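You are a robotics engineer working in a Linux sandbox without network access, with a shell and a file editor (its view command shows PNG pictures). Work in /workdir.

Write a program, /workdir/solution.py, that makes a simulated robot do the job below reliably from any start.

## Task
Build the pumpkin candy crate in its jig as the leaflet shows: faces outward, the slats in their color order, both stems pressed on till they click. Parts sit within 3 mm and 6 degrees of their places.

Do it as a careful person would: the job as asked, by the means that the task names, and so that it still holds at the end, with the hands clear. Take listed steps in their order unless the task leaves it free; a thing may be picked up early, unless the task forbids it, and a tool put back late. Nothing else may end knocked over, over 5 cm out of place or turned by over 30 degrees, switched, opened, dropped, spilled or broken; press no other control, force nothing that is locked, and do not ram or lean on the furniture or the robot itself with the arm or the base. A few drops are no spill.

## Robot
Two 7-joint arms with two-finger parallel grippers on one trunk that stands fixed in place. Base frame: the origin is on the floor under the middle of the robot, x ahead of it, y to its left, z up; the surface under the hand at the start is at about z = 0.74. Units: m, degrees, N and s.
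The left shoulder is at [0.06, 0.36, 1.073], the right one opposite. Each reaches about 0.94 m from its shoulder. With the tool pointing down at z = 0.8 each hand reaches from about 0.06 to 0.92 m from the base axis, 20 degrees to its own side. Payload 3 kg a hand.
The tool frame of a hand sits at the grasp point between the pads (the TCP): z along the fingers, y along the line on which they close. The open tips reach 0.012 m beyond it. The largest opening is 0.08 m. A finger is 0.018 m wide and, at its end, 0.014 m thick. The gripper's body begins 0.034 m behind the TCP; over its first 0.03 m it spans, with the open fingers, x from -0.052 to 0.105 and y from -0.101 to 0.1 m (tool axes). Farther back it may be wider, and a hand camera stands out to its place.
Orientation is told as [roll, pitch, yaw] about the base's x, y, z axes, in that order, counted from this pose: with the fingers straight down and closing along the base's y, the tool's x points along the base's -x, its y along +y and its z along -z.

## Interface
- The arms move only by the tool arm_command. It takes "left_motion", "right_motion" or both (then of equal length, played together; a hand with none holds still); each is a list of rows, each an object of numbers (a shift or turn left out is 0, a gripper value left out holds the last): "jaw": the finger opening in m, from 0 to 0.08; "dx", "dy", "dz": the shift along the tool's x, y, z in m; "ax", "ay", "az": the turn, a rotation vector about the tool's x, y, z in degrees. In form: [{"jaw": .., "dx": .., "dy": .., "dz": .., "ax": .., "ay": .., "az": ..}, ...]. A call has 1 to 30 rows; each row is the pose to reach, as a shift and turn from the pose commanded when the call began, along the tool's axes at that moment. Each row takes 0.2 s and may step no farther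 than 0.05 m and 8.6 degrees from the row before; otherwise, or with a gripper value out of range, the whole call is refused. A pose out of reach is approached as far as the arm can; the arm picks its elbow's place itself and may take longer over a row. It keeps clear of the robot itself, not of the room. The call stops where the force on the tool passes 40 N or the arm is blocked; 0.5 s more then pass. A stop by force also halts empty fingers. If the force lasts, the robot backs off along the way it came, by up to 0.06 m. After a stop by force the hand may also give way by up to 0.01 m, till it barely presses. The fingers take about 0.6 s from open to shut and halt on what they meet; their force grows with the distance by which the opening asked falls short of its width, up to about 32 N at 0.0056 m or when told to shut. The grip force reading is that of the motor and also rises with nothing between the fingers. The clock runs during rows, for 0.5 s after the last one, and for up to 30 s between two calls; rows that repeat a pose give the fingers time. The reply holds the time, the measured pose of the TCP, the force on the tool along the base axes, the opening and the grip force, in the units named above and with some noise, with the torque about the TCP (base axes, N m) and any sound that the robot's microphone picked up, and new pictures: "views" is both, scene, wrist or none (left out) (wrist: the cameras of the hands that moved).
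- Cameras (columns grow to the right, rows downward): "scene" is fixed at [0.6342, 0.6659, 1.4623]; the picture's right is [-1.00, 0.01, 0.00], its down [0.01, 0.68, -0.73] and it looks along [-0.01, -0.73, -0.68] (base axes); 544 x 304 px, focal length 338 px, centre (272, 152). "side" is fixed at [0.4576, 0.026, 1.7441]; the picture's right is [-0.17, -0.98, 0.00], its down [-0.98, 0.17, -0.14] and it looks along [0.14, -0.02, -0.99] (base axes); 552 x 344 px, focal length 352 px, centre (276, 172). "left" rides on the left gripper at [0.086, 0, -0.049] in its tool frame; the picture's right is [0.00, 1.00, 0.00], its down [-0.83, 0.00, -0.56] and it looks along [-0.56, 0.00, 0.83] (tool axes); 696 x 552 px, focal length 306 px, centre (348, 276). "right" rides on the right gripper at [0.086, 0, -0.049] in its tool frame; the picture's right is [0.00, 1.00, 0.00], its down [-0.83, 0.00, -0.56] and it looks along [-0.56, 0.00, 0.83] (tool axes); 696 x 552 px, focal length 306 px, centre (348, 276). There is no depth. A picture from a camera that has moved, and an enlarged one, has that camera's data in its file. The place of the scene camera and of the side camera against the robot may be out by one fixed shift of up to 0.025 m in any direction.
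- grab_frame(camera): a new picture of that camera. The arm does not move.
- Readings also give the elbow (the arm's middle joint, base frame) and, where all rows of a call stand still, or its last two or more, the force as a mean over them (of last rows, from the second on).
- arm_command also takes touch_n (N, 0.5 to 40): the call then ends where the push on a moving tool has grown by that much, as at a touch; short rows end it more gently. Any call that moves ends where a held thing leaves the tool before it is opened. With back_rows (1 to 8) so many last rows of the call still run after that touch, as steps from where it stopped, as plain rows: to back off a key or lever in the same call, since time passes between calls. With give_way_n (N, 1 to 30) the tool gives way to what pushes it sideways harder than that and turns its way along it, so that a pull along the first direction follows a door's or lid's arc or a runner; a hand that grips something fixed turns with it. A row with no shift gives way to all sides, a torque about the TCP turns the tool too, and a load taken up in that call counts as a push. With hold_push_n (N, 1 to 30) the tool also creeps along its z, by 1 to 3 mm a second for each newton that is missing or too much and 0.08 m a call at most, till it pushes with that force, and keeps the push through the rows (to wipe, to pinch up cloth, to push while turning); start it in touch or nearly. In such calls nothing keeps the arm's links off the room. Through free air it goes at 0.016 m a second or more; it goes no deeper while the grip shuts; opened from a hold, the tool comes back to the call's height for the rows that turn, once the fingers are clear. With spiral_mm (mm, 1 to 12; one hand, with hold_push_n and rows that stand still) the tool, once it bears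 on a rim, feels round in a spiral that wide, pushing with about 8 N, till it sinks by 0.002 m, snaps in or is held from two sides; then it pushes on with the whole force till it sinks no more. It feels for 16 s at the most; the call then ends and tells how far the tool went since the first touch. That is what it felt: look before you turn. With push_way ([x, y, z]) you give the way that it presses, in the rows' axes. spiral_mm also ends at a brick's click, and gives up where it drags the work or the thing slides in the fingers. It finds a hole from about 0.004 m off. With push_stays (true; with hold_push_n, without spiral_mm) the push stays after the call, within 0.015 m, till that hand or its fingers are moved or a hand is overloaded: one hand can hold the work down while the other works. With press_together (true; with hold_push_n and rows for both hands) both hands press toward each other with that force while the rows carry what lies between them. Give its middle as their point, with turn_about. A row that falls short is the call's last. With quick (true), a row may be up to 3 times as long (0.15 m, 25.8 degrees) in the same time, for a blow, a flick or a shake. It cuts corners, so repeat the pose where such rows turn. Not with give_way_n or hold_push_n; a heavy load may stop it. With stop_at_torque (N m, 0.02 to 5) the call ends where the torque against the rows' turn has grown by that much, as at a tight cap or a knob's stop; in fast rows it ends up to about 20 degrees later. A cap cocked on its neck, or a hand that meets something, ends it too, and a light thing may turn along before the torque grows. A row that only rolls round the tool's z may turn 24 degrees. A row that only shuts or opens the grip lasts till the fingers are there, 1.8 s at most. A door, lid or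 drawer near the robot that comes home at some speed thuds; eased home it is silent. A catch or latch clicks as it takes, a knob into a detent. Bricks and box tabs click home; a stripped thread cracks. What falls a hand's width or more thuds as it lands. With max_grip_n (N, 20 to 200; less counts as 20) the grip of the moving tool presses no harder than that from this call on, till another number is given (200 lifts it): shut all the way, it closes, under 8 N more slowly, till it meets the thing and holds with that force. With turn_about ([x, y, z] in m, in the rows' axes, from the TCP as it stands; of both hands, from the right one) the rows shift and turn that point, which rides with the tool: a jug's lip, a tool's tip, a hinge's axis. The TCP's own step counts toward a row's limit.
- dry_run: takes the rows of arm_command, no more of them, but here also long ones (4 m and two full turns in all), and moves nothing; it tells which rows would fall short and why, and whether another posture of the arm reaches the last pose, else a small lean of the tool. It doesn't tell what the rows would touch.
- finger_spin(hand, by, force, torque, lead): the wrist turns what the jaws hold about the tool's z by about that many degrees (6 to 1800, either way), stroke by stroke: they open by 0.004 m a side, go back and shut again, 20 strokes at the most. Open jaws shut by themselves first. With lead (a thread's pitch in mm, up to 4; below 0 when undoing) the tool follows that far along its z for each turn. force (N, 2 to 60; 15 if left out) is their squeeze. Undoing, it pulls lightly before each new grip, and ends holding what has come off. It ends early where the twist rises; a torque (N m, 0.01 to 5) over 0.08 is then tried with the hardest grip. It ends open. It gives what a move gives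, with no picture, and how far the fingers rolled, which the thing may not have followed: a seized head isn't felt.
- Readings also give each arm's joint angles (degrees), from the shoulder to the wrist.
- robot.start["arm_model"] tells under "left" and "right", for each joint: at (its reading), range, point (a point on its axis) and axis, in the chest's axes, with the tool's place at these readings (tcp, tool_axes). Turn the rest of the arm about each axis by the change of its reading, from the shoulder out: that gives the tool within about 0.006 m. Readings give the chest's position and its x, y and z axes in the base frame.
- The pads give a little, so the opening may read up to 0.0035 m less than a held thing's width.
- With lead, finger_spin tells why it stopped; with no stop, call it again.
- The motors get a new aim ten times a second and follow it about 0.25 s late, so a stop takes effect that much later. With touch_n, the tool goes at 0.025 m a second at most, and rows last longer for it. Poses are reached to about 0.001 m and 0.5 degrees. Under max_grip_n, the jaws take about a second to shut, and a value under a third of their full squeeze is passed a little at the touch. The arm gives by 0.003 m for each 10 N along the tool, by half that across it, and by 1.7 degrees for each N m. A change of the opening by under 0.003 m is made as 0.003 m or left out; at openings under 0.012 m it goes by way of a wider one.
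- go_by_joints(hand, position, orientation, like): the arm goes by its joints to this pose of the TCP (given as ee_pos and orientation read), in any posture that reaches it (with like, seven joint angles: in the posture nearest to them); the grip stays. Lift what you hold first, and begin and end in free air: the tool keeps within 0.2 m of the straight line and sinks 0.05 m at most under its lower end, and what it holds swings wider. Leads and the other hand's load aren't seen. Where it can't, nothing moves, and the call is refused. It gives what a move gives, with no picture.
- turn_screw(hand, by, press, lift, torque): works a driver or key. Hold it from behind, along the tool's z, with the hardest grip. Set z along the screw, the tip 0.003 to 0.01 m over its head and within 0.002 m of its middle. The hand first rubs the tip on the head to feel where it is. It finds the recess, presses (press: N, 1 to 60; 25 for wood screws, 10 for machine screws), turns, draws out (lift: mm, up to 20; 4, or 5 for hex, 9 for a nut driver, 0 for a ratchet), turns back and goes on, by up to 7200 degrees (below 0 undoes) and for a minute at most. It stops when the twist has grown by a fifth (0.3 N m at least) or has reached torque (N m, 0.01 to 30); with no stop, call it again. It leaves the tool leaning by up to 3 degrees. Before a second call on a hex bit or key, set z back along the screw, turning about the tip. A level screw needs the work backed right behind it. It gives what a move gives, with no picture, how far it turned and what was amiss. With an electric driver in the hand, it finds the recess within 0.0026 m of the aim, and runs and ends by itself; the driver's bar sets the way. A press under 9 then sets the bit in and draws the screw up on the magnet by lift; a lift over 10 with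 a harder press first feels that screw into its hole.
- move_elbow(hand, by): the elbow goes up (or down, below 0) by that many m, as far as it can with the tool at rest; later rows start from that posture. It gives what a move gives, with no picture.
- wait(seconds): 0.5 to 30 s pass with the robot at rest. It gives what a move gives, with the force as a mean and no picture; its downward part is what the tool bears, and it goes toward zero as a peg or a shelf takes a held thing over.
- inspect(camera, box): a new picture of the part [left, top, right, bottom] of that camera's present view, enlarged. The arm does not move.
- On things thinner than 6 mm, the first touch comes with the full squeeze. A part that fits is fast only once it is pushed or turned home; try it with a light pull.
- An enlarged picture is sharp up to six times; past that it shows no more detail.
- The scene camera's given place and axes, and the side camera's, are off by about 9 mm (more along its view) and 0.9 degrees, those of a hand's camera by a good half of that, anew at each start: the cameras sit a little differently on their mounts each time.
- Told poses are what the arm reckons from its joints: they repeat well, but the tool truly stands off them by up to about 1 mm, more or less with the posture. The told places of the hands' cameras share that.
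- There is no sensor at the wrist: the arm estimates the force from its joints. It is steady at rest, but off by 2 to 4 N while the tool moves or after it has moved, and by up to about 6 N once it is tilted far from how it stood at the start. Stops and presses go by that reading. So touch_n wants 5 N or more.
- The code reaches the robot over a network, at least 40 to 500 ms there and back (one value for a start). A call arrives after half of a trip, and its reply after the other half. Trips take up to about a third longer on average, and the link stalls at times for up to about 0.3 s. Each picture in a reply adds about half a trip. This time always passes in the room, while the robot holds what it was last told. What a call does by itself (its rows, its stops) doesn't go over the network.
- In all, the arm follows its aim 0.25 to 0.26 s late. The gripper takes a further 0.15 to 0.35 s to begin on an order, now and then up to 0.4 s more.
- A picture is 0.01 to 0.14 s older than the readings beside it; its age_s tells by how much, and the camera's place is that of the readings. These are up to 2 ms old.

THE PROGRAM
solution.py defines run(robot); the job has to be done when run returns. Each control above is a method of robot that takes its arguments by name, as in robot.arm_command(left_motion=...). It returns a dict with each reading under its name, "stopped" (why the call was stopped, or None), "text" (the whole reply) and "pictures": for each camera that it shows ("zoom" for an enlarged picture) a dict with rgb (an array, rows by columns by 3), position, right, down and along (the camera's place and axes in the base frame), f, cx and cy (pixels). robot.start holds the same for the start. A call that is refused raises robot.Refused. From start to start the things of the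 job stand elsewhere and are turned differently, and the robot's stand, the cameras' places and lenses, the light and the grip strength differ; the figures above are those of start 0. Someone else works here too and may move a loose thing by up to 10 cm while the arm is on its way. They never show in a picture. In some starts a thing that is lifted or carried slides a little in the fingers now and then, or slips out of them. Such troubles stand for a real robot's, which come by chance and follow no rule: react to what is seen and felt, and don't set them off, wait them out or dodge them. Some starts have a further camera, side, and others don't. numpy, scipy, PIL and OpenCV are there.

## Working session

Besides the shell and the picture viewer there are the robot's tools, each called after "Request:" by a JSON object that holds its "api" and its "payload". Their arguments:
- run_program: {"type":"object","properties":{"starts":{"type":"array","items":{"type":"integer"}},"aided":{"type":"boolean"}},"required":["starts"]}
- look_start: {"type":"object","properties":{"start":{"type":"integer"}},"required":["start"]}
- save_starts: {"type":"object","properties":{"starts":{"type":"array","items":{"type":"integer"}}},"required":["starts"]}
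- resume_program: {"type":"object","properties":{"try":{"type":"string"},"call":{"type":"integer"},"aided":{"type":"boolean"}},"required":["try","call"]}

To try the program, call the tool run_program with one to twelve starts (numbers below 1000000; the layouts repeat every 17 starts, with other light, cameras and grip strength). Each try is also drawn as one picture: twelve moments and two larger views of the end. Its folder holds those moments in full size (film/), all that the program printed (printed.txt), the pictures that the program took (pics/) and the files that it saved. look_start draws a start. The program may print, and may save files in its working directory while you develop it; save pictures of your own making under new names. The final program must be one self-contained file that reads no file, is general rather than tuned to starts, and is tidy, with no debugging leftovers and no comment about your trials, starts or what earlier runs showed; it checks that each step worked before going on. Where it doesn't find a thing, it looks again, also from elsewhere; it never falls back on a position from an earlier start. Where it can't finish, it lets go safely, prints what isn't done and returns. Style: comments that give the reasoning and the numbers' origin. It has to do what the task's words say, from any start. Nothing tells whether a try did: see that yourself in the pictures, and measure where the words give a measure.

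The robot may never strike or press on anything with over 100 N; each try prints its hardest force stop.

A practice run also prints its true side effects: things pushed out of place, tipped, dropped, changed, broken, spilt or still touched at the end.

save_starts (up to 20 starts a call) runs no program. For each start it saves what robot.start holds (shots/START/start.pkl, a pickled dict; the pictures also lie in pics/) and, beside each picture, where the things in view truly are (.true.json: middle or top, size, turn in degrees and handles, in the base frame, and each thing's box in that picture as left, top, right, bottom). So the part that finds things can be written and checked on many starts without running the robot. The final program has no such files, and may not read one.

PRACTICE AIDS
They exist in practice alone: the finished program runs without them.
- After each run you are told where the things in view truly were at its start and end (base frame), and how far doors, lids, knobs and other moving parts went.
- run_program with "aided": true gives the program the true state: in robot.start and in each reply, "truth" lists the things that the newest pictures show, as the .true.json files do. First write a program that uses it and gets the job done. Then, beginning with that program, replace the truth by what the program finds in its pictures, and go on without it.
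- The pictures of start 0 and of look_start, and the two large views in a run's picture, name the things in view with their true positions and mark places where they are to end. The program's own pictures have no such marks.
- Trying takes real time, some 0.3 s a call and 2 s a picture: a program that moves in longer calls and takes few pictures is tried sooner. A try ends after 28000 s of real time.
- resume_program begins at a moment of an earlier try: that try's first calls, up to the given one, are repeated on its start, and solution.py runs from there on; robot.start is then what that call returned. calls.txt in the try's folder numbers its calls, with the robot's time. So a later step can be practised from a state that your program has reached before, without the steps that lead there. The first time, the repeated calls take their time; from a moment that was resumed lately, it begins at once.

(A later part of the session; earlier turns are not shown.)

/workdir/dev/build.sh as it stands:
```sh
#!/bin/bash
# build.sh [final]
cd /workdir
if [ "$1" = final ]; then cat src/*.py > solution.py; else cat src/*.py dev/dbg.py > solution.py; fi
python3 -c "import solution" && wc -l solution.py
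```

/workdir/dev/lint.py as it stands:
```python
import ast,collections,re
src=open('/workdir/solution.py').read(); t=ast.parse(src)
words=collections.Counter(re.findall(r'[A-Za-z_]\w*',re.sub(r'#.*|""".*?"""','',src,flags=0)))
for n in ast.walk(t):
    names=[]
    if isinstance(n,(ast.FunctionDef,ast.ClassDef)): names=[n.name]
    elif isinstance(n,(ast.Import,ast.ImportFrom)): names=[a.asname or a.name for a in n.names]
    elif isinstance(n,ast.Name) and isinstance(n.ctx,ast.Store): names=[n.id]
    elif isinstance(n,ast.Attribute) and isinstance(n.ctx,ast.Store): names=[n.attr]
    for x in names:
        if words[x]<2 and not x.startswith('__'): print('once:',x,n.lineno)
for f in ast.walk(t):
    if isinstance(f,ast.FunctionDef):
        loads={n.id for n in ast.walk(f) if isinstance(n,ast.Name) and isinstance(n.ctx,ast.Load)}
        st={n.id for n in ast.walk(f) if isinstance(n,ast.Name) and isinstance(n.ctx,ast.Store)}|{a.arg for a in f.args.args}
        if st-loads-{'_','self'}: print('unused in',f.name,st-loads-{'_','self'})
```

```bash
cd /workdir; dev/build.sh final; awk 'length>120' src/*.py; python3 dev/lint.py; export OMP_NUM_THREADS=1 OPENBLAS_NUM_THREADS=1; (timeout 550 python3 dev/risk.py 0 > /tmp/r0.txt 2>&1 &  timeout 550 python3 dev/risk.py 1 > /tmp/r1.txt 2>&1; wait); cat /tmp/r0.txt /tmp/r1.txt | cut -c1-190
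```

```text
1845 solution.py
once: run 1838
0 R15 12s l26>(0,-87 h149 e0 r7) l23>(0,86 h149 e31 r8)
2 R31 17s r26>(-191,-85 h85 e85 r13) r25>(0,-86 h149 e75 r11) l23>(-0,86 h149 e31 r8)
4 R27 41s r32>(-113,80 h85 e0 r2) l26>(0,-87 h149 e0 r9) l30>(-191,86 h25 e25 r3) r25>(0,86 h149 e90 r13)
6 R23 59s l23>(0,86 h149 e31 r8) r39>(-191,-86 h51 e51 r3) l25>(0,-87 h149 e90 r13)
8 R30 26s r26>(-191,-85 h56 e56 r11) r25>(0,-86 h149 e75 r11) l23>(0,86 h149 e31 r8)
10 R28 24s r31>(-191,86 h85 e85 r8) r25>(0,-86 h149 e90 r12) l23>(0,86 h149 e31 r8)
12 R15 10s l23>(0,86 h149 e31 r8) l25>(0,-87 h149 e47 r8)
14 R25 52s l23>(0,86 h149 e31 r8) r30>(-191,86 h70 e70 r5) r25>(0,-86 h149 e90 r12)
16 R16 32s r26>(-113,-80 h70 e0 r2) l23>(0,86 h149 e31 r8) l26>(0,-87 h149 e0 r7)
total 211
1 R28 14s r39>(-190,-84 h66 e66 r8) r25>(0,-86 h149 e90 r12) l23>(0,86 h149 e31 r8)
3 R21 33s l39>(-191,-85 h25 e25 r1) l25>(-0,86 h149 e90 r12) r23>(0,-87 h149 e31 r8)
5 R17 24s r28>(-113,-80 h85 e0 r3) l26>(0,-87 h149 e0 r7) l23>(0,86 h149 e31 r8)
7 R27 17s l23>(0,86 h149 e31 r8) r26>(-191,-85 h22 e22 r8) r25>(0,-86 h149 e75 r11)
9 R30 20s l29>(-191,-86 h100 e100 r10) l25>(0,-87 h149 e90 r13) l23>(0,86 h149 e31 r8)
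11 R25 29s r32>(-113,-80 h55 e0 r1) r32>(-191,-86 h25 e25 r5) l25>(-0,86 h149 e90 r12) l26>(0,-87 h149 e0 r7)
13 R19 25s l23>(-0,86 h149 e31 r8) l26>(-113,-80 h27 e27 r5) l26>(0,-87 h149 e0 r7)
15 R22 20s l23>(0,86 h149 e31 r8) r33>(-191,-86 h25 e25 r2) l25>(0,-87 h149 e90 r13)
total 190
```

```bash
cd /workdir && export OMP_NUM_THREADS=1 OPENBLAS_NUM_THREADS=1; ( (timeout 280 python3 dev/sim.py slat 0 14; timeout 270 python3 dev/sim.py end 0 8) > /tmp/s0.txt 2>&1 & (timeout 280 python3 dev/sim.py divider 0 12; timeout 270 python3 dev/sim.py stem 0 16) > /tmp/s1.txt 2>&1; wait); cat /tmp/s0.txt /tmp/s1.txt | awk '{print $1,$2}' | sort | uniq -c; grep -hE "FAIL|!|HIT|REACH" /tmp/s0.txt /tmp/s1.txt | cut -c1-200
```

```text
     12 ok divider
      8 ok end
     11 ok slat
     13 ok stem
```

```bash
cd /workdir && dev/build.sh final && cp solution.py old/final_ctx9a.py && rm -rf old/src_ctx9a && cp -r src old/src_ctx9a && md5sum solution.py
```

```text
1845 solution.py
52337521c0ea4d3c9ebb98b794fa390e  solution.py
```

Request:
{"api": "run_program", "payload": {"starts": [120,121,122,123,124,125,126,127,128,129,130,131]}}

```text
start 120: the program ran to its end; ended at 1248 s after 584 calls; force stops 0; side effects: none; picture: runs/051_start120/film.png
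truly, at the start (base frame, m): pumpkin end middle [0.766, -0.18, 0.815], turned 90.0 degrees; crate divider middle [0.606, -0.18, 0.794], turned -90.0 degrees; pumpkin end middle [0.766, -0.265, 0.815], turned -90.0 degrees; crate divider middle [0.606, -0.265, 0.794], turned -90.0 degrees; black crate slat middle [0.66, 0.245, 0.765], turned -90.0 degrees; black crate slat middle [0.786, 0.245, 0.765], turned -90.0 degrees; green crate slat middle [0.576, 0.245, 0.765], turned -90.0 degrees; green crate slat middle [0.702, 0.245, 0.765], turned -90.0 degrees; purple crate slat middle [0.618, 0.245, 0.765], turned -90.0 degrees; purple crate slat middle [0.744, 0.245, 0.765], turned -90.0 degrees; dowel handle middle [0.595, 0.01, 0.765], turned -90.0 degrees; pumpkin stem middle [0.596, 0.132, 0.772], turned -90.0 degrees; pumpkin stem middle [0.919, -0.128, 0.751], turned -172.0 degrees; crate assembly board middle [0.701, 0.01, 0.753], turned -90.0 degrees; crate floor middle [0.751, 0.01, 0.759], turned -90.0 degrees; pumpkin lid middle [0.786, -0.415, 0.777], turned -90.0 degrees
truly, at the end (base frame, m): pumpkin end middle [0.751, 0.093, 0.817], turned 90.0 degrees; crate divider middle [0.75, 0.034, 0.796], turned -90.0 degrees; pumpkin end middle [0.751, -0.071, 0.817], turned -90.0 degrees; crate divider middle [0.751, -0.014, 0.796], turned -90.0 degrees; black crate slat middle [0.703, 0.011, 0.782], turned -90.0 degrees; black crate slat middle [0.799, 0.01, 0.782], turned -90.0 degrees; green crate slat middle [0.703, 0.011, 0.808], turned -90.0 degrees; green crate slat middle [0.799, 0.011, 0.808], turned -90.0 degrees; purple crate slat middle [0.703, 0.011, 0.834], turned -90.0 degrees; purple crate slat middle [0.799, 0.01, 0.834], turned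 -90.0 degrees; dowel handle middle [0.751, 0.01, 0.873], turned -90.0 degrees; pumpkin stem middle [0.751, 0.097, 0.89], turned -90.0 degrees; pumpkin stem middle [0.751, -0.076, 0.89], turned -164.0 degrees
The crate is built.

start 121: the program ran to its end; ended at 1488 s after 609 calls; force stops 0; side effects: none; picture: runs/051_start121/film.png
truly, at the start (base frame, m): pumpkin end middle [0.766, -0.13, 0.815], turned 90.0 degrees; crate divider middle [0.606, -0.13, 0.794], turned -90.0 degrees; pumpkin end middle [0.766, -0.215, 0.815], turned -90.0 degrees; crate divider middle [0.606, -0.215, 0.794], turned -90.0 degrees; black crate slat middle [0.66, 0.295, 0.765], turned -90.0 degrees; black crate slat middle [0.786, 0.295, 0.765], turned -90.0 degrees; green crate slat middle [0.576, 0.295, 0.765], turned -90.0 degrees; green crate slat middle [0.702, 0.295, 0.765], turned -90.0 degrees; purple crate slat middle [0.618, 0.295, 0.765], turned -90.0 degrees; purple crate slat middle [0.744, 0.295, 0.765], turned -90.0 degrees; dowel handle middle [0.595, 0.06, 0.765], turned -90.0 degrees; pumpkin stem middle [0.596, 0.182, 0.772], turned -90.0 degrees; pumpkin stem middle [0.643, -0.074, 0.76], turned 159.0 degrees; crate assembly board middle [0.701, 0.06, 0.753], turned -90.0 degrees; pumpkin lid middle [0.786, -0.365, 0.777], turned -90.0 degrees; crate floor middle [0.751, 0.06, 0.759], turned -90.0 degrees
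truly, at the end (base frame, m): pumpkin end middle [0.752, 0.143, 0.817], turned 90.0 degrees; crate divider middle [0.751, 0.084, 0.796], turned -90.0 degrees; pumpkin end middle [0.751, -0.021, 0.817], turned -90.0 degrees; crate divider middle [0.751, 0.037, 0.796], turned -90.0 degrees; black crate slat middle [0.704, 0.061, 0.782], turned -90.0 degrees; black crate slat middle [0.8, 0.061, 0.782], turned -90.0 degrees; green crate slat middle [0.8, 0.061, 0.808], turned -90.0 degrees; green crate slat middle [0.704, 0.062, 0.808], turned -90.0 degrees; purple crate slat middle [0.703, 0.061, 0.834], turned -90.0 degrees; purple crate slat middle [0.8, 0.061, 0.834], turned -90.0 degrees; dowel handle middle [0.752, 0.061, 0.873], turned -90.0 degrees; pumpkin stem middle [0.752, 0.147, 0.89], turned -90.0 degrees; pumpkin stem middle [0.751, -0.026, 0.89], turned -106.0 degrees
The crate is built.

start 122: the program ran to its end; ended at 1680 s after 683 calls; force stops 0; side effects: none; picture: runs/051_start122/film.png
truly, at the start (base frame, m): pumpkin end middle [0.766, -0.18, 0.815], turned 90.0 degrees; crate divider middle [0.606, -0.18, 0.794], turned -90.0 degrees; pumpkin end middle [0.766, -0.265, 0.815], turned -90.0 degrees; crate divider middle [0.606, -0.265, 0.794], turned -90.0 degrees; black crate slat middle [0.66, 0.245, 0.765], turned -90.0 degrees; black crate slat middle [0.786, 0.245, 0.765], turned -90.0 degrees; green crate slat middle [0.576, 0.245, 0.765], turned -90.0 degrees; green crate slat middle [0.702, 0.245, 0.765], turned -90.0 degrees; purple crate slat middle [0.618, 0.245, 0.765], turned -90.0 degrees; purple crate slat middle [0.744, 0.245, 0.765], turned -90.0 degrees; dowel handle middle [0.595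, 0.01, 0.765], turned -90.0 degrees; pumpkin stem middle [0.66, -0.048, 0.76], turned 100.0 degrees; pumpkin stem middle [0.596, -0.112, 0.772], turned -90.0 degrees; crate assembly board middle [0.701, 0.01, 0.753], turned -90.0 degrees; pumpkin lid middle [0.786, -0.415, 0.777], turned -90.0 degrees; crate floor middle [0.751, 0.01, 0.759], turned -90.0 degrees
truly, at the end (base frame, m): pumpkin end middle [0.751, 0.093, 0.817], turned 90.0 degrees; crate divider middle [0.751, 0.034, 0.796], turned -90.0 degrees; pumpkin end middle [0.752, -0.071, 0.817], turned -90.0 degrees; crate divider middle [0.751, -0.014, 0.796], turned -90.0 degrees; black crate slat middle [0.704, 0.01, 0.782], turned -90.0 degrees; black crate slat middle [0.799, 0.01, 0.782], turned -90.0 degrees; green crate slat middle [0.704, 0.011, 0.808], turned -90.0 degrees; green crate slat middle [0.8, 0.011, 0.808], turned -90.0 degrees; purple crate slat middle [0.703, 0.01, 0.834], turned -90.0 degrees; purple crate slat middle [0.799, 0.01, 0.834], turned -90.0 degrees; dowel handle middle [0.752, 0.011, 0.873], turned -90.0 degrees; pumpkin stem middle [0.751, 0.097, 0.89], turned 120.0 degrees; pumpkin stem middle [0.752, -0.076, 0.89], turned -90.0 degrees
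Trouble with the purple slat: it slipped from the fingers.
The crate is built.

start 123: the program ran to its end; ended at 1324 s after 648 calls; force stops 0; side effects: none; picture: runs/051_start123/film.png
truly, at the start (base frame, m): pumpkin end middle [0.766, -0.13, 0.815], turned 90.0 degrees; crate divider middle [0.606, -0.13, 0.794], turned -90.0 degrees; pumpkin end middle [0.766, -0.215, 0.815], turned -90.0 degrees; crate divider middle [0.606, -0.215, 0.794], turned -90.0 degrees; black crate slat middle [0.66, 0.295, 0.765], turned -90.0 degrees; black crate slat middle [0.786, 0.295, 0.765], turned -90.0 degrees; green crate slat middle [0.576, 0.295, 0.765], turned -90.0 degrees; green crate slat middle [0.702, 0.295, 0.765], turned -90.0 degrees; purple crate slat middle [0.618, 0.295, 0.765], turned -90.0 degrees; purple crate slat middle [0.744, 0.295, 0.765], turned -90.0 degrees; dowel handle middle [0.595, 0.06, 0.765], turned -90.0 degrees; pumpkin stem middle [0.563, 0.182, 0.76], turned 170.0 degrees; pumpkin stem middle [0.757, -0.081, 0.76], turned 3.0 degrees; pumpkin lid middle [0.786, -0.365, 0.777], turned -90.0 degrees; crate assembly board middle [0.701, 0.06, 0.753], turned -90.0 degrees; plywood bat middle [0.858, -0.365, 0.776], turned -90.0 degrees
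truly, at the end (base frame, m): pumpkin end middle [0.751, 0.143, 0.817], turned 90.0 degrees; crate divider middle [0.751, 0.085, 0.796], turned -90.0 degrees; pumpkin end middle [0.751, -0.021, 0.817], turned -90.0 degrees; crate divider middle [0.751, 0.037, 0.796], turned -90.0 degrees; black crate slat middle [0.703, 0.06, 0.782], turned -90.0 degrees; black crate slat middle [0.799, 0.06, 0.782], turned -90.0 degrees; green crate slat middle [0.8, 0.06, 0.808], turned -90.0 degrees; green crate slat middle [0.704, 0.061, 0.808], turned -90.0 degrees; purple crate slat middle [0.703, 0.06, 0.834], turned -90.0 degrees; purple crate slat middle [0.799, 0.061, 0.834], turned -90.0 degrees; dowel handle middle [0.751, 0.062, 0.873], turned -90.0 degrees; pumpkin stem middle [0.751, 0.147, 0.89], turned 167.0 degrees; pumpkin stem middle [0.751, -0.026, 0.89], turned 175.0 degrees
The crate is built.

start 124: the program ran to its end; ended at 1652 s after 807 calls; force stops 0; side effects: none; picture: runs/051_start124/film.png
truly, at the start (base frame, m): pumpkin end middle [0.766, -0.28, 0.815], turned 90.0 degrees; crate divider middle [0.606, -0.28, 0.794], turned -90.0 degrees; pumpkin end middle [0.766, -0.365, 0.815], turned -90.0 degrees; crate divider middle [0.606, -0.365, 0.794], turned -90.0 degrees; black crate slat middle [0.66, 0.145, 0.765], turned -90.0 degrees; black crate slat middle [0.786, 0.145, 0.765], turned -90.0 degrees; green crate slat middle [0.576, 0.145, 0.765], turned -90.0 degrees; green crate slat middle [0.702, 0.145, 0.765], turned -90.0 degrees; purple crate slat middle [0.618, 0.145, 0.765], turned -90.0 degrees; purple crate slat middle [0.744, 0.145, 0.765], turned -90.0 degrees; dowel handle middle [0.595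, -0.09, 0.765], turned -90.0 degrees; pumpkin stem middle [0.596, 0.032, 0.772], turned -90.0 degrees; pumpkin stem middle [0.681, -0.225, 0.76], turned 19.0 degrees; folded orange t-shirt middle [0.706, 0.396, 0.771], turned -89.0 degrees; folded orange t-shirt middle [0.716, 0.4, 0.75], turned -91.0 degrees; crate floor middle [0.751, -0.09, 0.759], turned -90.0 degrees
truly, at the end (base frame, m): pumpkin end middle [0.751, -0.007, 0.817], turned 90.0 degrees; crate divider middle [0.751, -0.065, 0.796], turned -90.0 degrees; pumpkin end middle [0.751, -0.171, 0.817], turned -90.0 degrees; crate divider middle [0.751, -0.113, 0.796], turned -90.0 degrees; black crate slat middle [0.799, -0.09, 0.782], turned -90.0 degrees; black crate slat middle [0.703, -0.089, 0.782], turned -90.0 degrees; green crate slat middle [0.799, -0.088, 0.808], turned -90.0 degrees; green crate slat middle [0.703, -0.089, 0.808], turned -90.0 degrees; purple crate slat middle [0.799, -0.088, 0.834], turned -90.0 degrees; purple crate slat middle [0.704, -0.089, 0.834], turned -90.0 degrees; dowel handle middle [0.752, -0.09, 0.873], turned -90.0 degrees; pumpkin stem middle [0.751, -0.002, 0.89], turned -60.0 degrees; pumpkin stem middle [0.751, -0.176, 0.89], turned 165.0 degrees
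Trouble with the stem: the fingers did not close on it.
Trouble with the stem: the fingers did not close on it.
Trouble with the stem: it has swung round in the fingers.
Trouble with the stem: it slipped from the fingers.
The crate is built.

start 125: the program ran to its end; ended at 1319 s after 830 calls; force stops 0; side effects: none; picture: runs/051_start125/film.png
truly, at the start (base frame, m): pumpkin end middle [0.766, -0.13, 0.815], turned 90.0 degrees; crate divider middle [0.606, -0.13, 0.794], turned -90.0 degrees; pumpkin end middle [0.766, -0.215, 0.815], turned -90.0 degrees; crate divider middle [0.606, -0.215, 0.794], turned -90.0 degrees; black crate slat middle [0.66, 0.295, 0.765], turned -90.0 degrees; black crate slat middle [0.786, 0.295, 0.765], turned -90.0 degrees; green crate slat middle [0.576, 0.295, 0.765], turned -90.0 degrees; green crate slat middle [0.702, 0.295, 0.765], turned -90.0 degrees; purple crate slat middle [0.618, 0.295, 0.765], turned -90.0 degrees; purple crate slat middle [0.744, 0.295, 0.765], turned -90.0 degrees; dowel handle middle [0.595, 0.06, 0.765], turned -90.0 degrees; pumpkin stem middle [0.596, 0.182, 0.772], turned -90.0 degrees; pumpkin stem middle [0.733, -0.286, 0.751], turned -87.0 degrees; pumpkin lid middle [0.786, -0.365, 0.777], turned -90.0 degrees; crate assembly board middle [0.701, 0.06, 0.753], turned -90.0 degrees; plywood bat middle [0.858, -0.365, 0.776], turned -90.0 degrees
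truly, at the end (base frame, m): pumpkin end middle [0.751, 0.143, 0.817], turned 90.0 degrees; crate divider middle [0.751, 0.084, 0.796], turned -90.0 degrees; pumpkin end middle [0.751, -0.021, 0.817], turned -90.0 degrees; crate divider middle [0.75, 0.037, 0.796], turned -90.0 degrees; black crate slat middle [0.703, 0.06, 0.782], turned -90.0 degrees; black crate slat middle [0.798, 0.06, 0.782], turned -90.0 degrees; green crate slat middle [0.703, 0.061, 0.808], turned -90.0 degrees; green crate slat middle [0.799, 0.06, 0.808], turned -90.0 degrees; purple crate slat middle [0.702, 0.061, 0.834], turned -90.0 degrees; purple crate slat middle [0.799, 0.061, 0.834], turned -90.0 degrees; dowel handle middle [0.75, 0.06, 0.873], turned -90.0 degrees; pumpkin stem middle [0.751, 0.147, 0.89], turned -90.0 degrees; pumpkin stem middle [0.751, -0.026, 0.89], turned 12.0 degrees
Trouble with the purple slat: it slipped from the fingers.
The crate is built.

start 126: the program ran to its end; ended at 1351 s after 608 calls; force stops 0; side effects: none; picture: runs/051_start126/film.png
truly, at the start (base frame, m): pumpkin end middle [0.766, -0.28, 0.815], turned 90.0 degrees; crate divider middle [0.606, -0.28, 0.794], turned -90.0 degrees; pumpkin end middle [0.766, -0.365, 0.815], turned -90.0 degrees; crate divider middle [0.606, -0.365, 0.794], turned -90.0 degrees; black crate slat middle [0.66, 0.145, 0.765], turned -90.0 degrees; black crate slat middle [0.786, 0.145, 0.765], turned -90.0 degrees; green crate slat middle [0.576, 0.145, 0.765], turned -90.0 degrees; green crate slat middle [0.702, 0.145, 0.765], turned -90.0 degrees; purple crate slat middle [0.618, 0.145, 0.765], turned -90.0 degrees; purple crate slat middle [0.744, 0.145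, 0.765], turned -90.0 degrees; dowel handle middle [0.595, -0.09, 0.765], turned -90.0 degrees; pumpkin stem middle [0.596, 0.032, 0.772], turned -90.0 degrees; pumpkin stem middle [0.52, -0.316, 0.751], turned 176.0 degrees; crate assembly board middle [0.701, -0.09, 0.753], turned -90.0 degrees; crate floor middle [0.751, -0.09, 0.759], turned -90.0 degrees; pumpkin lid middle [0.786, -0.515, 0.777], turned -90.0 degrees
truly, at the end (base frame, m): pumpkin end middle [0.752, -0.007, 0.817], turned 90.0 degrees; crate divider middle [0.752, -0.065, 0.796], turned -90.0 degrees; pumpkin end middle [0.752, -0.171, 0.817], turned -90.0 degrees; crate divider middle [0.752, -0.113, 0.796], turned -90.0 degrees; black crate slat middle [0.8, -0.089, 0.782], turned -90.0 degrees; black crate slat middle [0.704, -0.089, 0.782], turned -90.0 degrees; green crate slat middle [0.8, -0.089, 0.808], turned -90.0 degrees; green crate slat middle [0.704, -0.09, 0.808], turned -90.0 degrees; purple crate slat middle [0.8, -0.089, 0.834], turned -90.0 degrees; purple crate slat middle [0.704, -0.089, 0.834], turned -90.0 degrees; dowel handle middle [0.752, -0.089, 0.873], turned -90.0 degrees; pumpkin stem middle [0.752, -0.003, 0.89], turned -89.0 degrees; pumpkin stem middle [0.752, -0.176, 0.89], turned -45.0 degrees
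The crate is built.

start 127: the program ran to its end; ended at 1206 s after 588 calls; force stops 0; side effects: none; picture: runs/051_start127/film.png
truly, at the start (base frame, m): pumpkin end middle [0.766, -0.28, 0.815], turned 90.0 degrees; crate divider middle [0.606, -0.28, 0.794], turned -90.0 degrees; pumpkin end middle [0.766, -0.365, 0.815], turned -90.0 degrees; crate divider middle [0.606, -0.365, 0.794], turned -90.0 degrees; black crate slat middle [0.66, 0.145, 0.765], turned -90.0 degrees; black crate slat middle [0.786, 0.145, 0.765], turned -90.0 degrees; green crate slat middle [0.576, 0.145, 0.765], turned -90.0 degrees; green crate slat middle [0.702, 0.145, 0.765], turned -90.0 degrees; purple crate slat middle [0.618, 0.145, 0.765], turned -90.0 degrees; purple crate slat middle [0.744, 0.145, 0.765], turned -90.0 degrees; dowel handle middle [0.595, -0.09, 0.765], turned -90.0 degrees; pumpkin stem middle [0.596, 0.032, 0.772], turned -90.0 degrees; pumpkin stem middle [0.568, -0.166, 0.76], turned 113.0 degrees; crate assembly board middle [0.701, -0.09, 0.753], turned -90.0 degrees; crate floor middle [0.751, -0.09, 0.759], turned -90.0 degrees; pumpkin lid middle [0.786, -0.515, 0.777], turned -90.0 degrees
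truly, at the end (base frame, m): pumpkin end middle [0.752, -0.007, 0.817], turned 90.0 degrees; crate divider middle [0.752, -0.065, 0.796], turned -90.0 degrees; pumpkin end middle [0.751, -0.171, 0.817], turned -90.0 degrees; crate divider middle [0.751, -0.114, 0.796], turned -90.0 degrees; black crate slat middle [0.799, -0.088, 0.782], turned -90.0 degrees; black crate slat middle [0.704, -0.089, 0.782], turned -90.0 degrees; green crate slat middle [0.8, -0.089, 0.808], turned -90.0 degrees; green crate slat middle [0.704, -0.089, 0.808], turned -90.0 degrees; purple crate slat middle [0.8, -0.089, 0.834], turned -90.0 degrees; purple crate slat middle [0.704, -0.09, 0.834], turned -90.0 degrees; dowel handle middle [0.752, -0.089, 0.873], turned -90.0 degrees; pumpkin stem middle [0.752, -0.003, 0.89], turned -90.0 degrees; pumpkin stem middle [0.751, -0.176, 0.89], turned 112.0 degrees
The crate is built.

start 128: the program ran to its end; ended at 1249 s after 594 calls; force stops 0; side effects: none; picture: runs/051_start128/film.png
truly, at the start (base frame, m): pumpkin end middle [0.766, -0.13, 0.815], turned 90.0 degrees; crate divider middle [0.606, -0.13, 0.794], turned -90.0 degrees; pumpkin end middle [0.766, -0.215, 0.815], turned -90.0 degrees; crate divider middle [0.606, -0.215, 0.794], turned -90.0 degrees; black crate slat middle [0.66, 0.295, 0.765], turned -90.0 degrees; black crate slat middle [0.786, 0.295, 0.765], turned -90.0 degrees; green crate slat middle [0.576, 0.295, 0.765], turned -90.0 degrees; green crate slat middle [0.702, 0.295, 0.765], turned -90.0 degrees; purple crate slat middle [0.618, 0.295, 0.765], turned -90.0 degrees; purple crate slat middle [0.744, 0.295, 0.765], turned -90.0 degrees; dowel handle middle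 [0.595, 0.06, 0.765], turned -90.0 degrees; pumpkin stem middle [0.596, 0.182, 0.772], turned -90.0 degrees; pumpkin stem middle [0.645, -0.055, 0.76], turned 164.0 degrees; pumpkin lid middle [0.786, -0.365, 0.777], turned -90.0 degrees; crate assembly board middle [0.701, 0.06, 0.753], turned -90.0 degrees; folded orange t-shirt middle [0.706, 0.546, 0.771], turned -89.0 degrees
truly, at the end (base frame, m): pumpkin end middle [0.751, 0.143, 0.817], turned 90.0 degrees; crate divider middle [0.751, 0.085, 0.796], turned -90.0 degrees; pumpkin end middle [0.751, -0.021, 0.817], turned -90.0 degrees; crate divider middle [0.75, 0.037, 0.796], turned -90.0 degrees; black crate slat middle [0.702, 0.062, 0.782], turned -90.0 degrees; black crate slat middle [0.798, 0.062, 0.782], turned -90.0 degrees; green crate slat middle [0.703, 0.062, 0.808], turned -90.0 degrees; green crate slat middle [0.798, 0.062, 0.808], turned -90.0 degrees; purple crate slat middle [0.702, 0.062, 0.834], turned -90.0 degrees; purple crate slat middle [0.799, 0.062, 0.834], turned -90.0 degrees; dowel handle middle [0.751, 0.062, 0.873], turned -90.0 degrees; pumpkin stem middle [0.751, 0.148, 0.89], turned -89.0 degrees; pumpkin stem middle [0.751, -0.025, 0.89], turned 164.0 degrees
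The crate is built.

start 129: the program ran to its end; ended at 1349 s after 676 calls; force stops 0; side effects: none; picture: runs/051_start129/film.png
truly, at the start (base frame, m): pumpkin end middle [0.766, -0.23, 0.815], turned 90.0 degrees; crate divider middle [0.606, -0.23, 0.794], turned -90.0 degrees; pumpkin end middle [0.766, -0.315, 0.815], turned -90.0 degrees; crate divider middle [0.606, -0.315, 0.794], turned -90.0 degrees; black crate slat middle [0.66, 0.195, 0.765], turned -90.0 degrees; black crate slat middle [0.786, 0.195, 0.765], turned -90.0 degrees; green crate slat middle [0.576, 0.195, 0.765], turned -90.0 degrees; green crate slat middle [0.702, 0.195, 0.765], turned -90.0 degrees; purple crate slat middle [0.618, 0.195, 0.765], turned -90.0 degrees; purple crate slat middle [0.744, 0.195, 0.765], turned -90.0 degrees; dowel handle middle [0.595, -0.04, 0.765], turned -90.0 degrees; pumpkin stem middle [0.596, 0.082, 0.772], turned -90.0 degrees; pumpkin stem middle [0.638, -0.181, 0.76], turned -18.0 degrees; folded orange t-shirt middle [0.706, 0.446, 0.771], turned -89.0 degrees; crate assembly board middle [0.701, -0.04, 0.753], turned -90.0 degrees; folded orange t-shirt middle [0.716, 0.45, 0.75], turned -91.0 degrees
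truly, at the end (base frame, m): pumpkin end middle [0.752, 0.043, 0.817], turned 90.0 degrees; crate divider middle [0.751, -0.015, 0.796], turned -90.0 degrees; pumpkin end middle [0.751, -0.121, 0.817], turned -90.0 degrees; crate divider middle [0.751, -0.063, 0.796], turned -90.0 degrees; black crate slat middle [0.799, -0.039, 0.782], turned -90.0 degrees; black crate slat middle [0.703, -0.04, 0.782], turned -90.0 degrees; green crate slat middle [0.799, -0.039, 0.808], turned -90.0 degrees; green crate slat middle [0.704, -0.039, 0.808], turned -90.0 degrees; purple crate slat middle [0.799, -0.039, 0.834], turned -91.0 degrees; purple crate slat middle [0.703, -0.038, 0.834], turned -90.0 degrees; dowel handle middle [0.751, -0.039, 0.873], turned -90.0 degrees; pumpkin stem middle [0.752, 0.047, 0.89], turned -90.0 degrees; pumpkin stem middle [0.751, -0.126, 0.89], turned -15.0 degrees
The crate is built.

start 130: the program ran to its end; ended at 1388 s after 652 calls; force stops 0; side effects: none; picture: runs/051_start130/film.png
truly, at the start (base frame, m): pumpkin end middle [0.766, -0.23, 0.815], turned 90.0 degrees; crate divider middle [0.606, -0.23, 0.794], turned -90.0 degrees; pumpkin end middle [0.766, -0.315, 0.815], turned -90.0 degrees; crate divider middle [0.606, -0.315, 0.794], turned -90.0 degrees; black crate slat middle [0.66, 0.195, 0.765], turned -90.0 degrees; black crate slat middle [0.786, 0.195, 0.765], turned -90.0 degrees; green crate slat middle [0.576, 0.195, 0.765], turned -90.0 degrees; green crate slat middle [0.702, 0.195, 0.765], turned -90.0 degrees; purple crate slat middle [0.618, 0.195, 0.765], turned -90.0 degrees; purple crate slat middle [0.744, 0.195, 0.765], turned -90.0 degrees; dowel handle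 middle [0.595, -0.04, 0.765], turned -90.0 degrees; pumpkin stem middle [0.572, 0.07, 0.76], turned 34.0 degrees; pumpkin stem middle [0.848, -0.177, 0.76], turned 32.0 degrees; folded orange t-shirt middle [0.706, 0.446, 0.771], turned -89.0 degrees; folded orange t-shirt middle [0.716, 0.45, 0.75], turned -91.0 degrees; crate floor middle [0.751, -0.04, 0.759], turned -90.0 degrees
truly, at the end (base frame, m): pumpkin end middle [0.751, 0.043, 0.817], turned 90.0 degrees; crate divider middle [0.752, -0.015, 0.796], turned -90.0 degrees; pumpkin end middle [0.752, -0.121, 0.817], turned -90.0 degrees; crate divider middle [0.752, -0.063, 0.796], turned -90.0 degrees; black crate slat middle [0.799, -0.038, 0.782], turned -90.0 degrees; black crate slat middle [0.704, -0.04, 0.782], turned -90.0 degrees; green crate slat middle [0.8, -0.039, 0.808], turned -90.0 degrees; green crate slat middle [0.704, -0.039, 0.808], turned -90.0 degrees; purple crate slat middle [0.8, -0.039, 0.834], turned -90.0 degrees; purple crate slat middle [0.703, -0.039, 0.834], turned -90.0 degrees; dowel handle middle [0.752, -0.039, 0.873], turned -90.0 degrees; pumpkin stem middle [0.751, 0.048, 0.89], turned 105.0 degrees; pumpkin stem middle [0.752, -0.126, 0.89], turned -75.0 degrees
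The crate is built.

start 131: the program ran to its end; ended at 1594 s after 736 calls; force stops 0; side effects: none; picture: runs/051_start131/film.png
truly, at the start (base frame, m): pumpkin end middle [0.766, -0.28, 0.815], turned 90.0 degrees; crate divider middle [0.606, -0.28, 0.794], turned -90.0 degrees; pumpkin end middle [0.766, -0.365, 0.815], turned -90.0 degrees; crate divider middle [0.606, -0.365, 0.794], turned -90.0 degrees; black crate slat middle [0.66, 0.145, 0.765], turned -90.0 degrees; black crate slat middle [0.786, 0.145, 0.765], turned -90.0 degrees; green crate slat middle [0.576, 0.145, 0.765], turned -90.0 degrees; green crate slat middle [0.702, 0.145, 0.765], turned -90.0 degrees; purple crate slat middle [0.618, 0.145, 0.765], turned -90.0 degrees; purple crate slat middle [0.744, 0.145, 0.765], turned -90.0 degrees; dowel handle middle [0.595, -0.09, 0.765], turned -90.0 degrees; pumpkin stem middle [0.596, 0.032, 0.772], turned -90.0 degrees; pumpkin stem middle [0.55, -0.217, 0.76], turned -116.0 degrees; folded orange t-shirt middle [0.706, 0.395, 0.771], turned -89.0 degrees; crate assembly board middle [0.701, -0.09, 0.753], turned -90.0 degrees; folded orange t-shirt middle [0.716, 0.399, 0.75], turned -91.0 degrees
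truly, at the end (base frame, m): pumpkin end middle [0.752, -0.007, 0.817], turned 90.0 degrees; crate divider middle [0.751, -0.066, 0.796], turned -90.0 degrees; pumpkin end middle [0.752, -0.171, 0.817], turned -90.0 degrees; crate divider middle [0.751, -0.114, 0.796], turned -90.0 degrees; black crate slat middle [0.8, -0.09, 0.782], turned -90.0 degrees; black crate slat middle [0.704, -0.089, 0.782], turned -90.0 degrees; green crate slat middle [0.8, -0.09, 0.808], turned -90.0 degrees; green crate slat middle [0.704, -0.09, 0.808], turned -90.0 degrees; purple crate slat middle [0.8, -0.09, 0.834], turned -90.0 degrees; purple crate slat middle [0.704, -0.089, 0.834], turned -90.0 degrees; dowel handle middle [0.752, -0.089, 0.873], turned -90.0 degrees; pumpkin stem middle [0.752, -0.003, 0.89], turned -119.0 degrees; pumpkin stem middle [0.752, -0.176, 0.89], turned -106.0 degrees
Trouble with the stem: it slipped from the fingers.
Trouble with the stem: the fingers did not close on it.
Trouble with the stem: the fingers did not close on it.
The crate is built.
```

View /workdir/runs/051_start131/film.png

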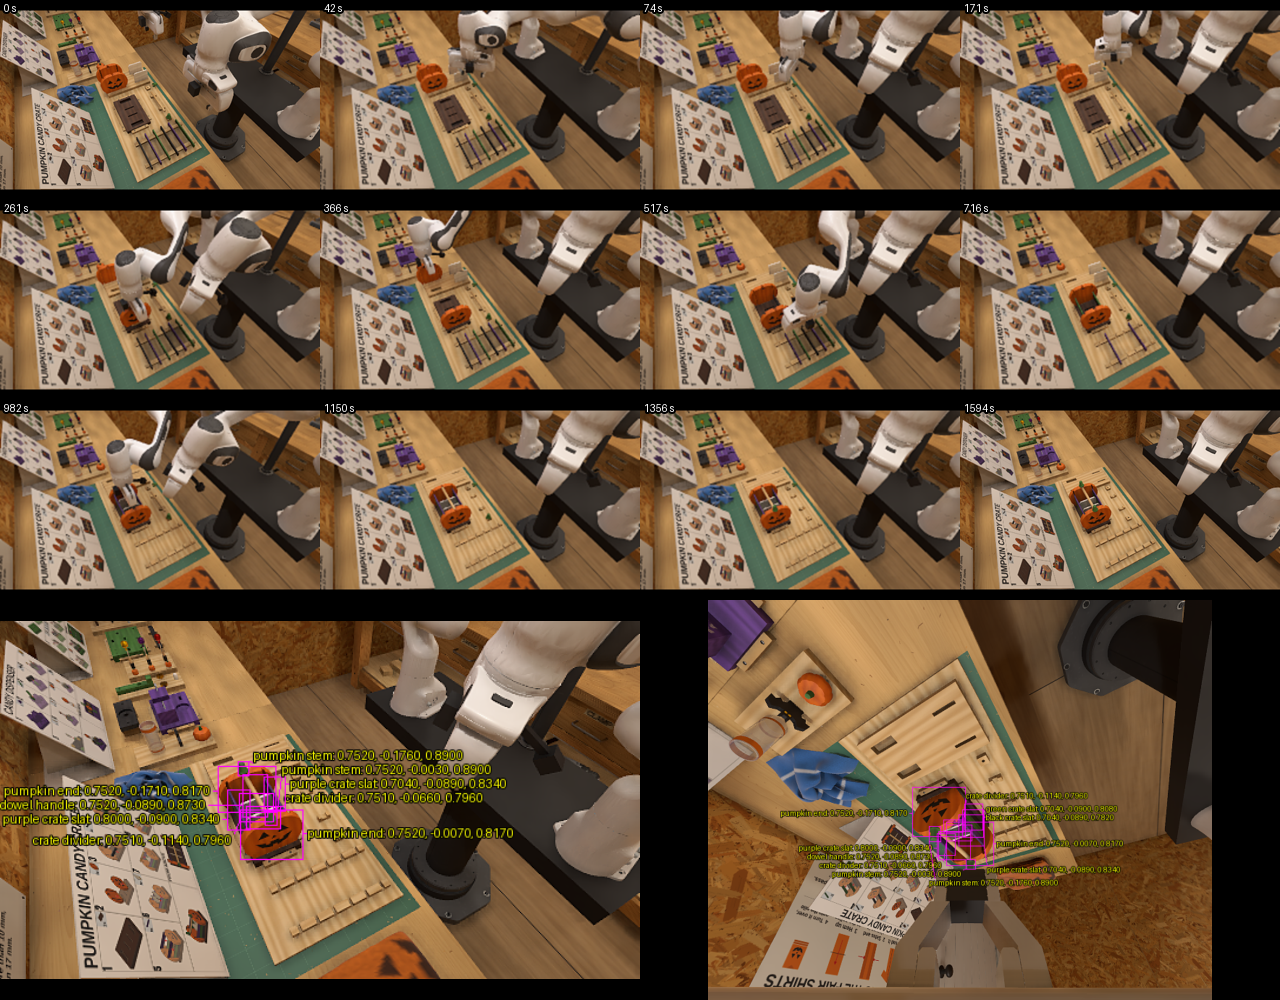

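```bash
cd /workdir; md5sum solution.py runs/051_start131/solution.py old/final_ctx9a.py; grep -nE "truth|open\(|pickle|imwrite|BENCH|SWING|start [0-9]|TODO|debug" solution.py; awk 'length>120' solution.py | wc -l; grep -c "" solution.py; grep -H . runs/051_*/printed.txt | grep -v "is built" | sed 's/runs.051_//; s/.printed.txt//'; grep -l "The crate is built" runs/051_*/printed.txt | wc -l
```

```text
52337521c0ea4d3c9ebb98b794fa390e  solution.py
52337521c0ea4d3c9ebb98b794fa390e  runs/051_start131/solution.py
52337521c0ea4d3c9ebb98b794fa390e  old/final_ctx9a.py
0
1845
start122:Trouble with the purple slat: it slipped from the fingers.
start124:Trouble with the stem: the fingers did not close on it.
start124:Trouble with the stem: the fingers did not close on it.
start124:Trouble with the stem: it has swung round in the fingers.
start124:Trouble with the stem: it slipped from the fingers.
start125:Trouble with the purple slat: it slipped from the fingers.
start131:Trouble with the stem: it slipped from the fingers.
start131:Trouble with the stem: the fingers did not close on it.
start131:Trouble with the stem: the fingers did not close on it.
12
```

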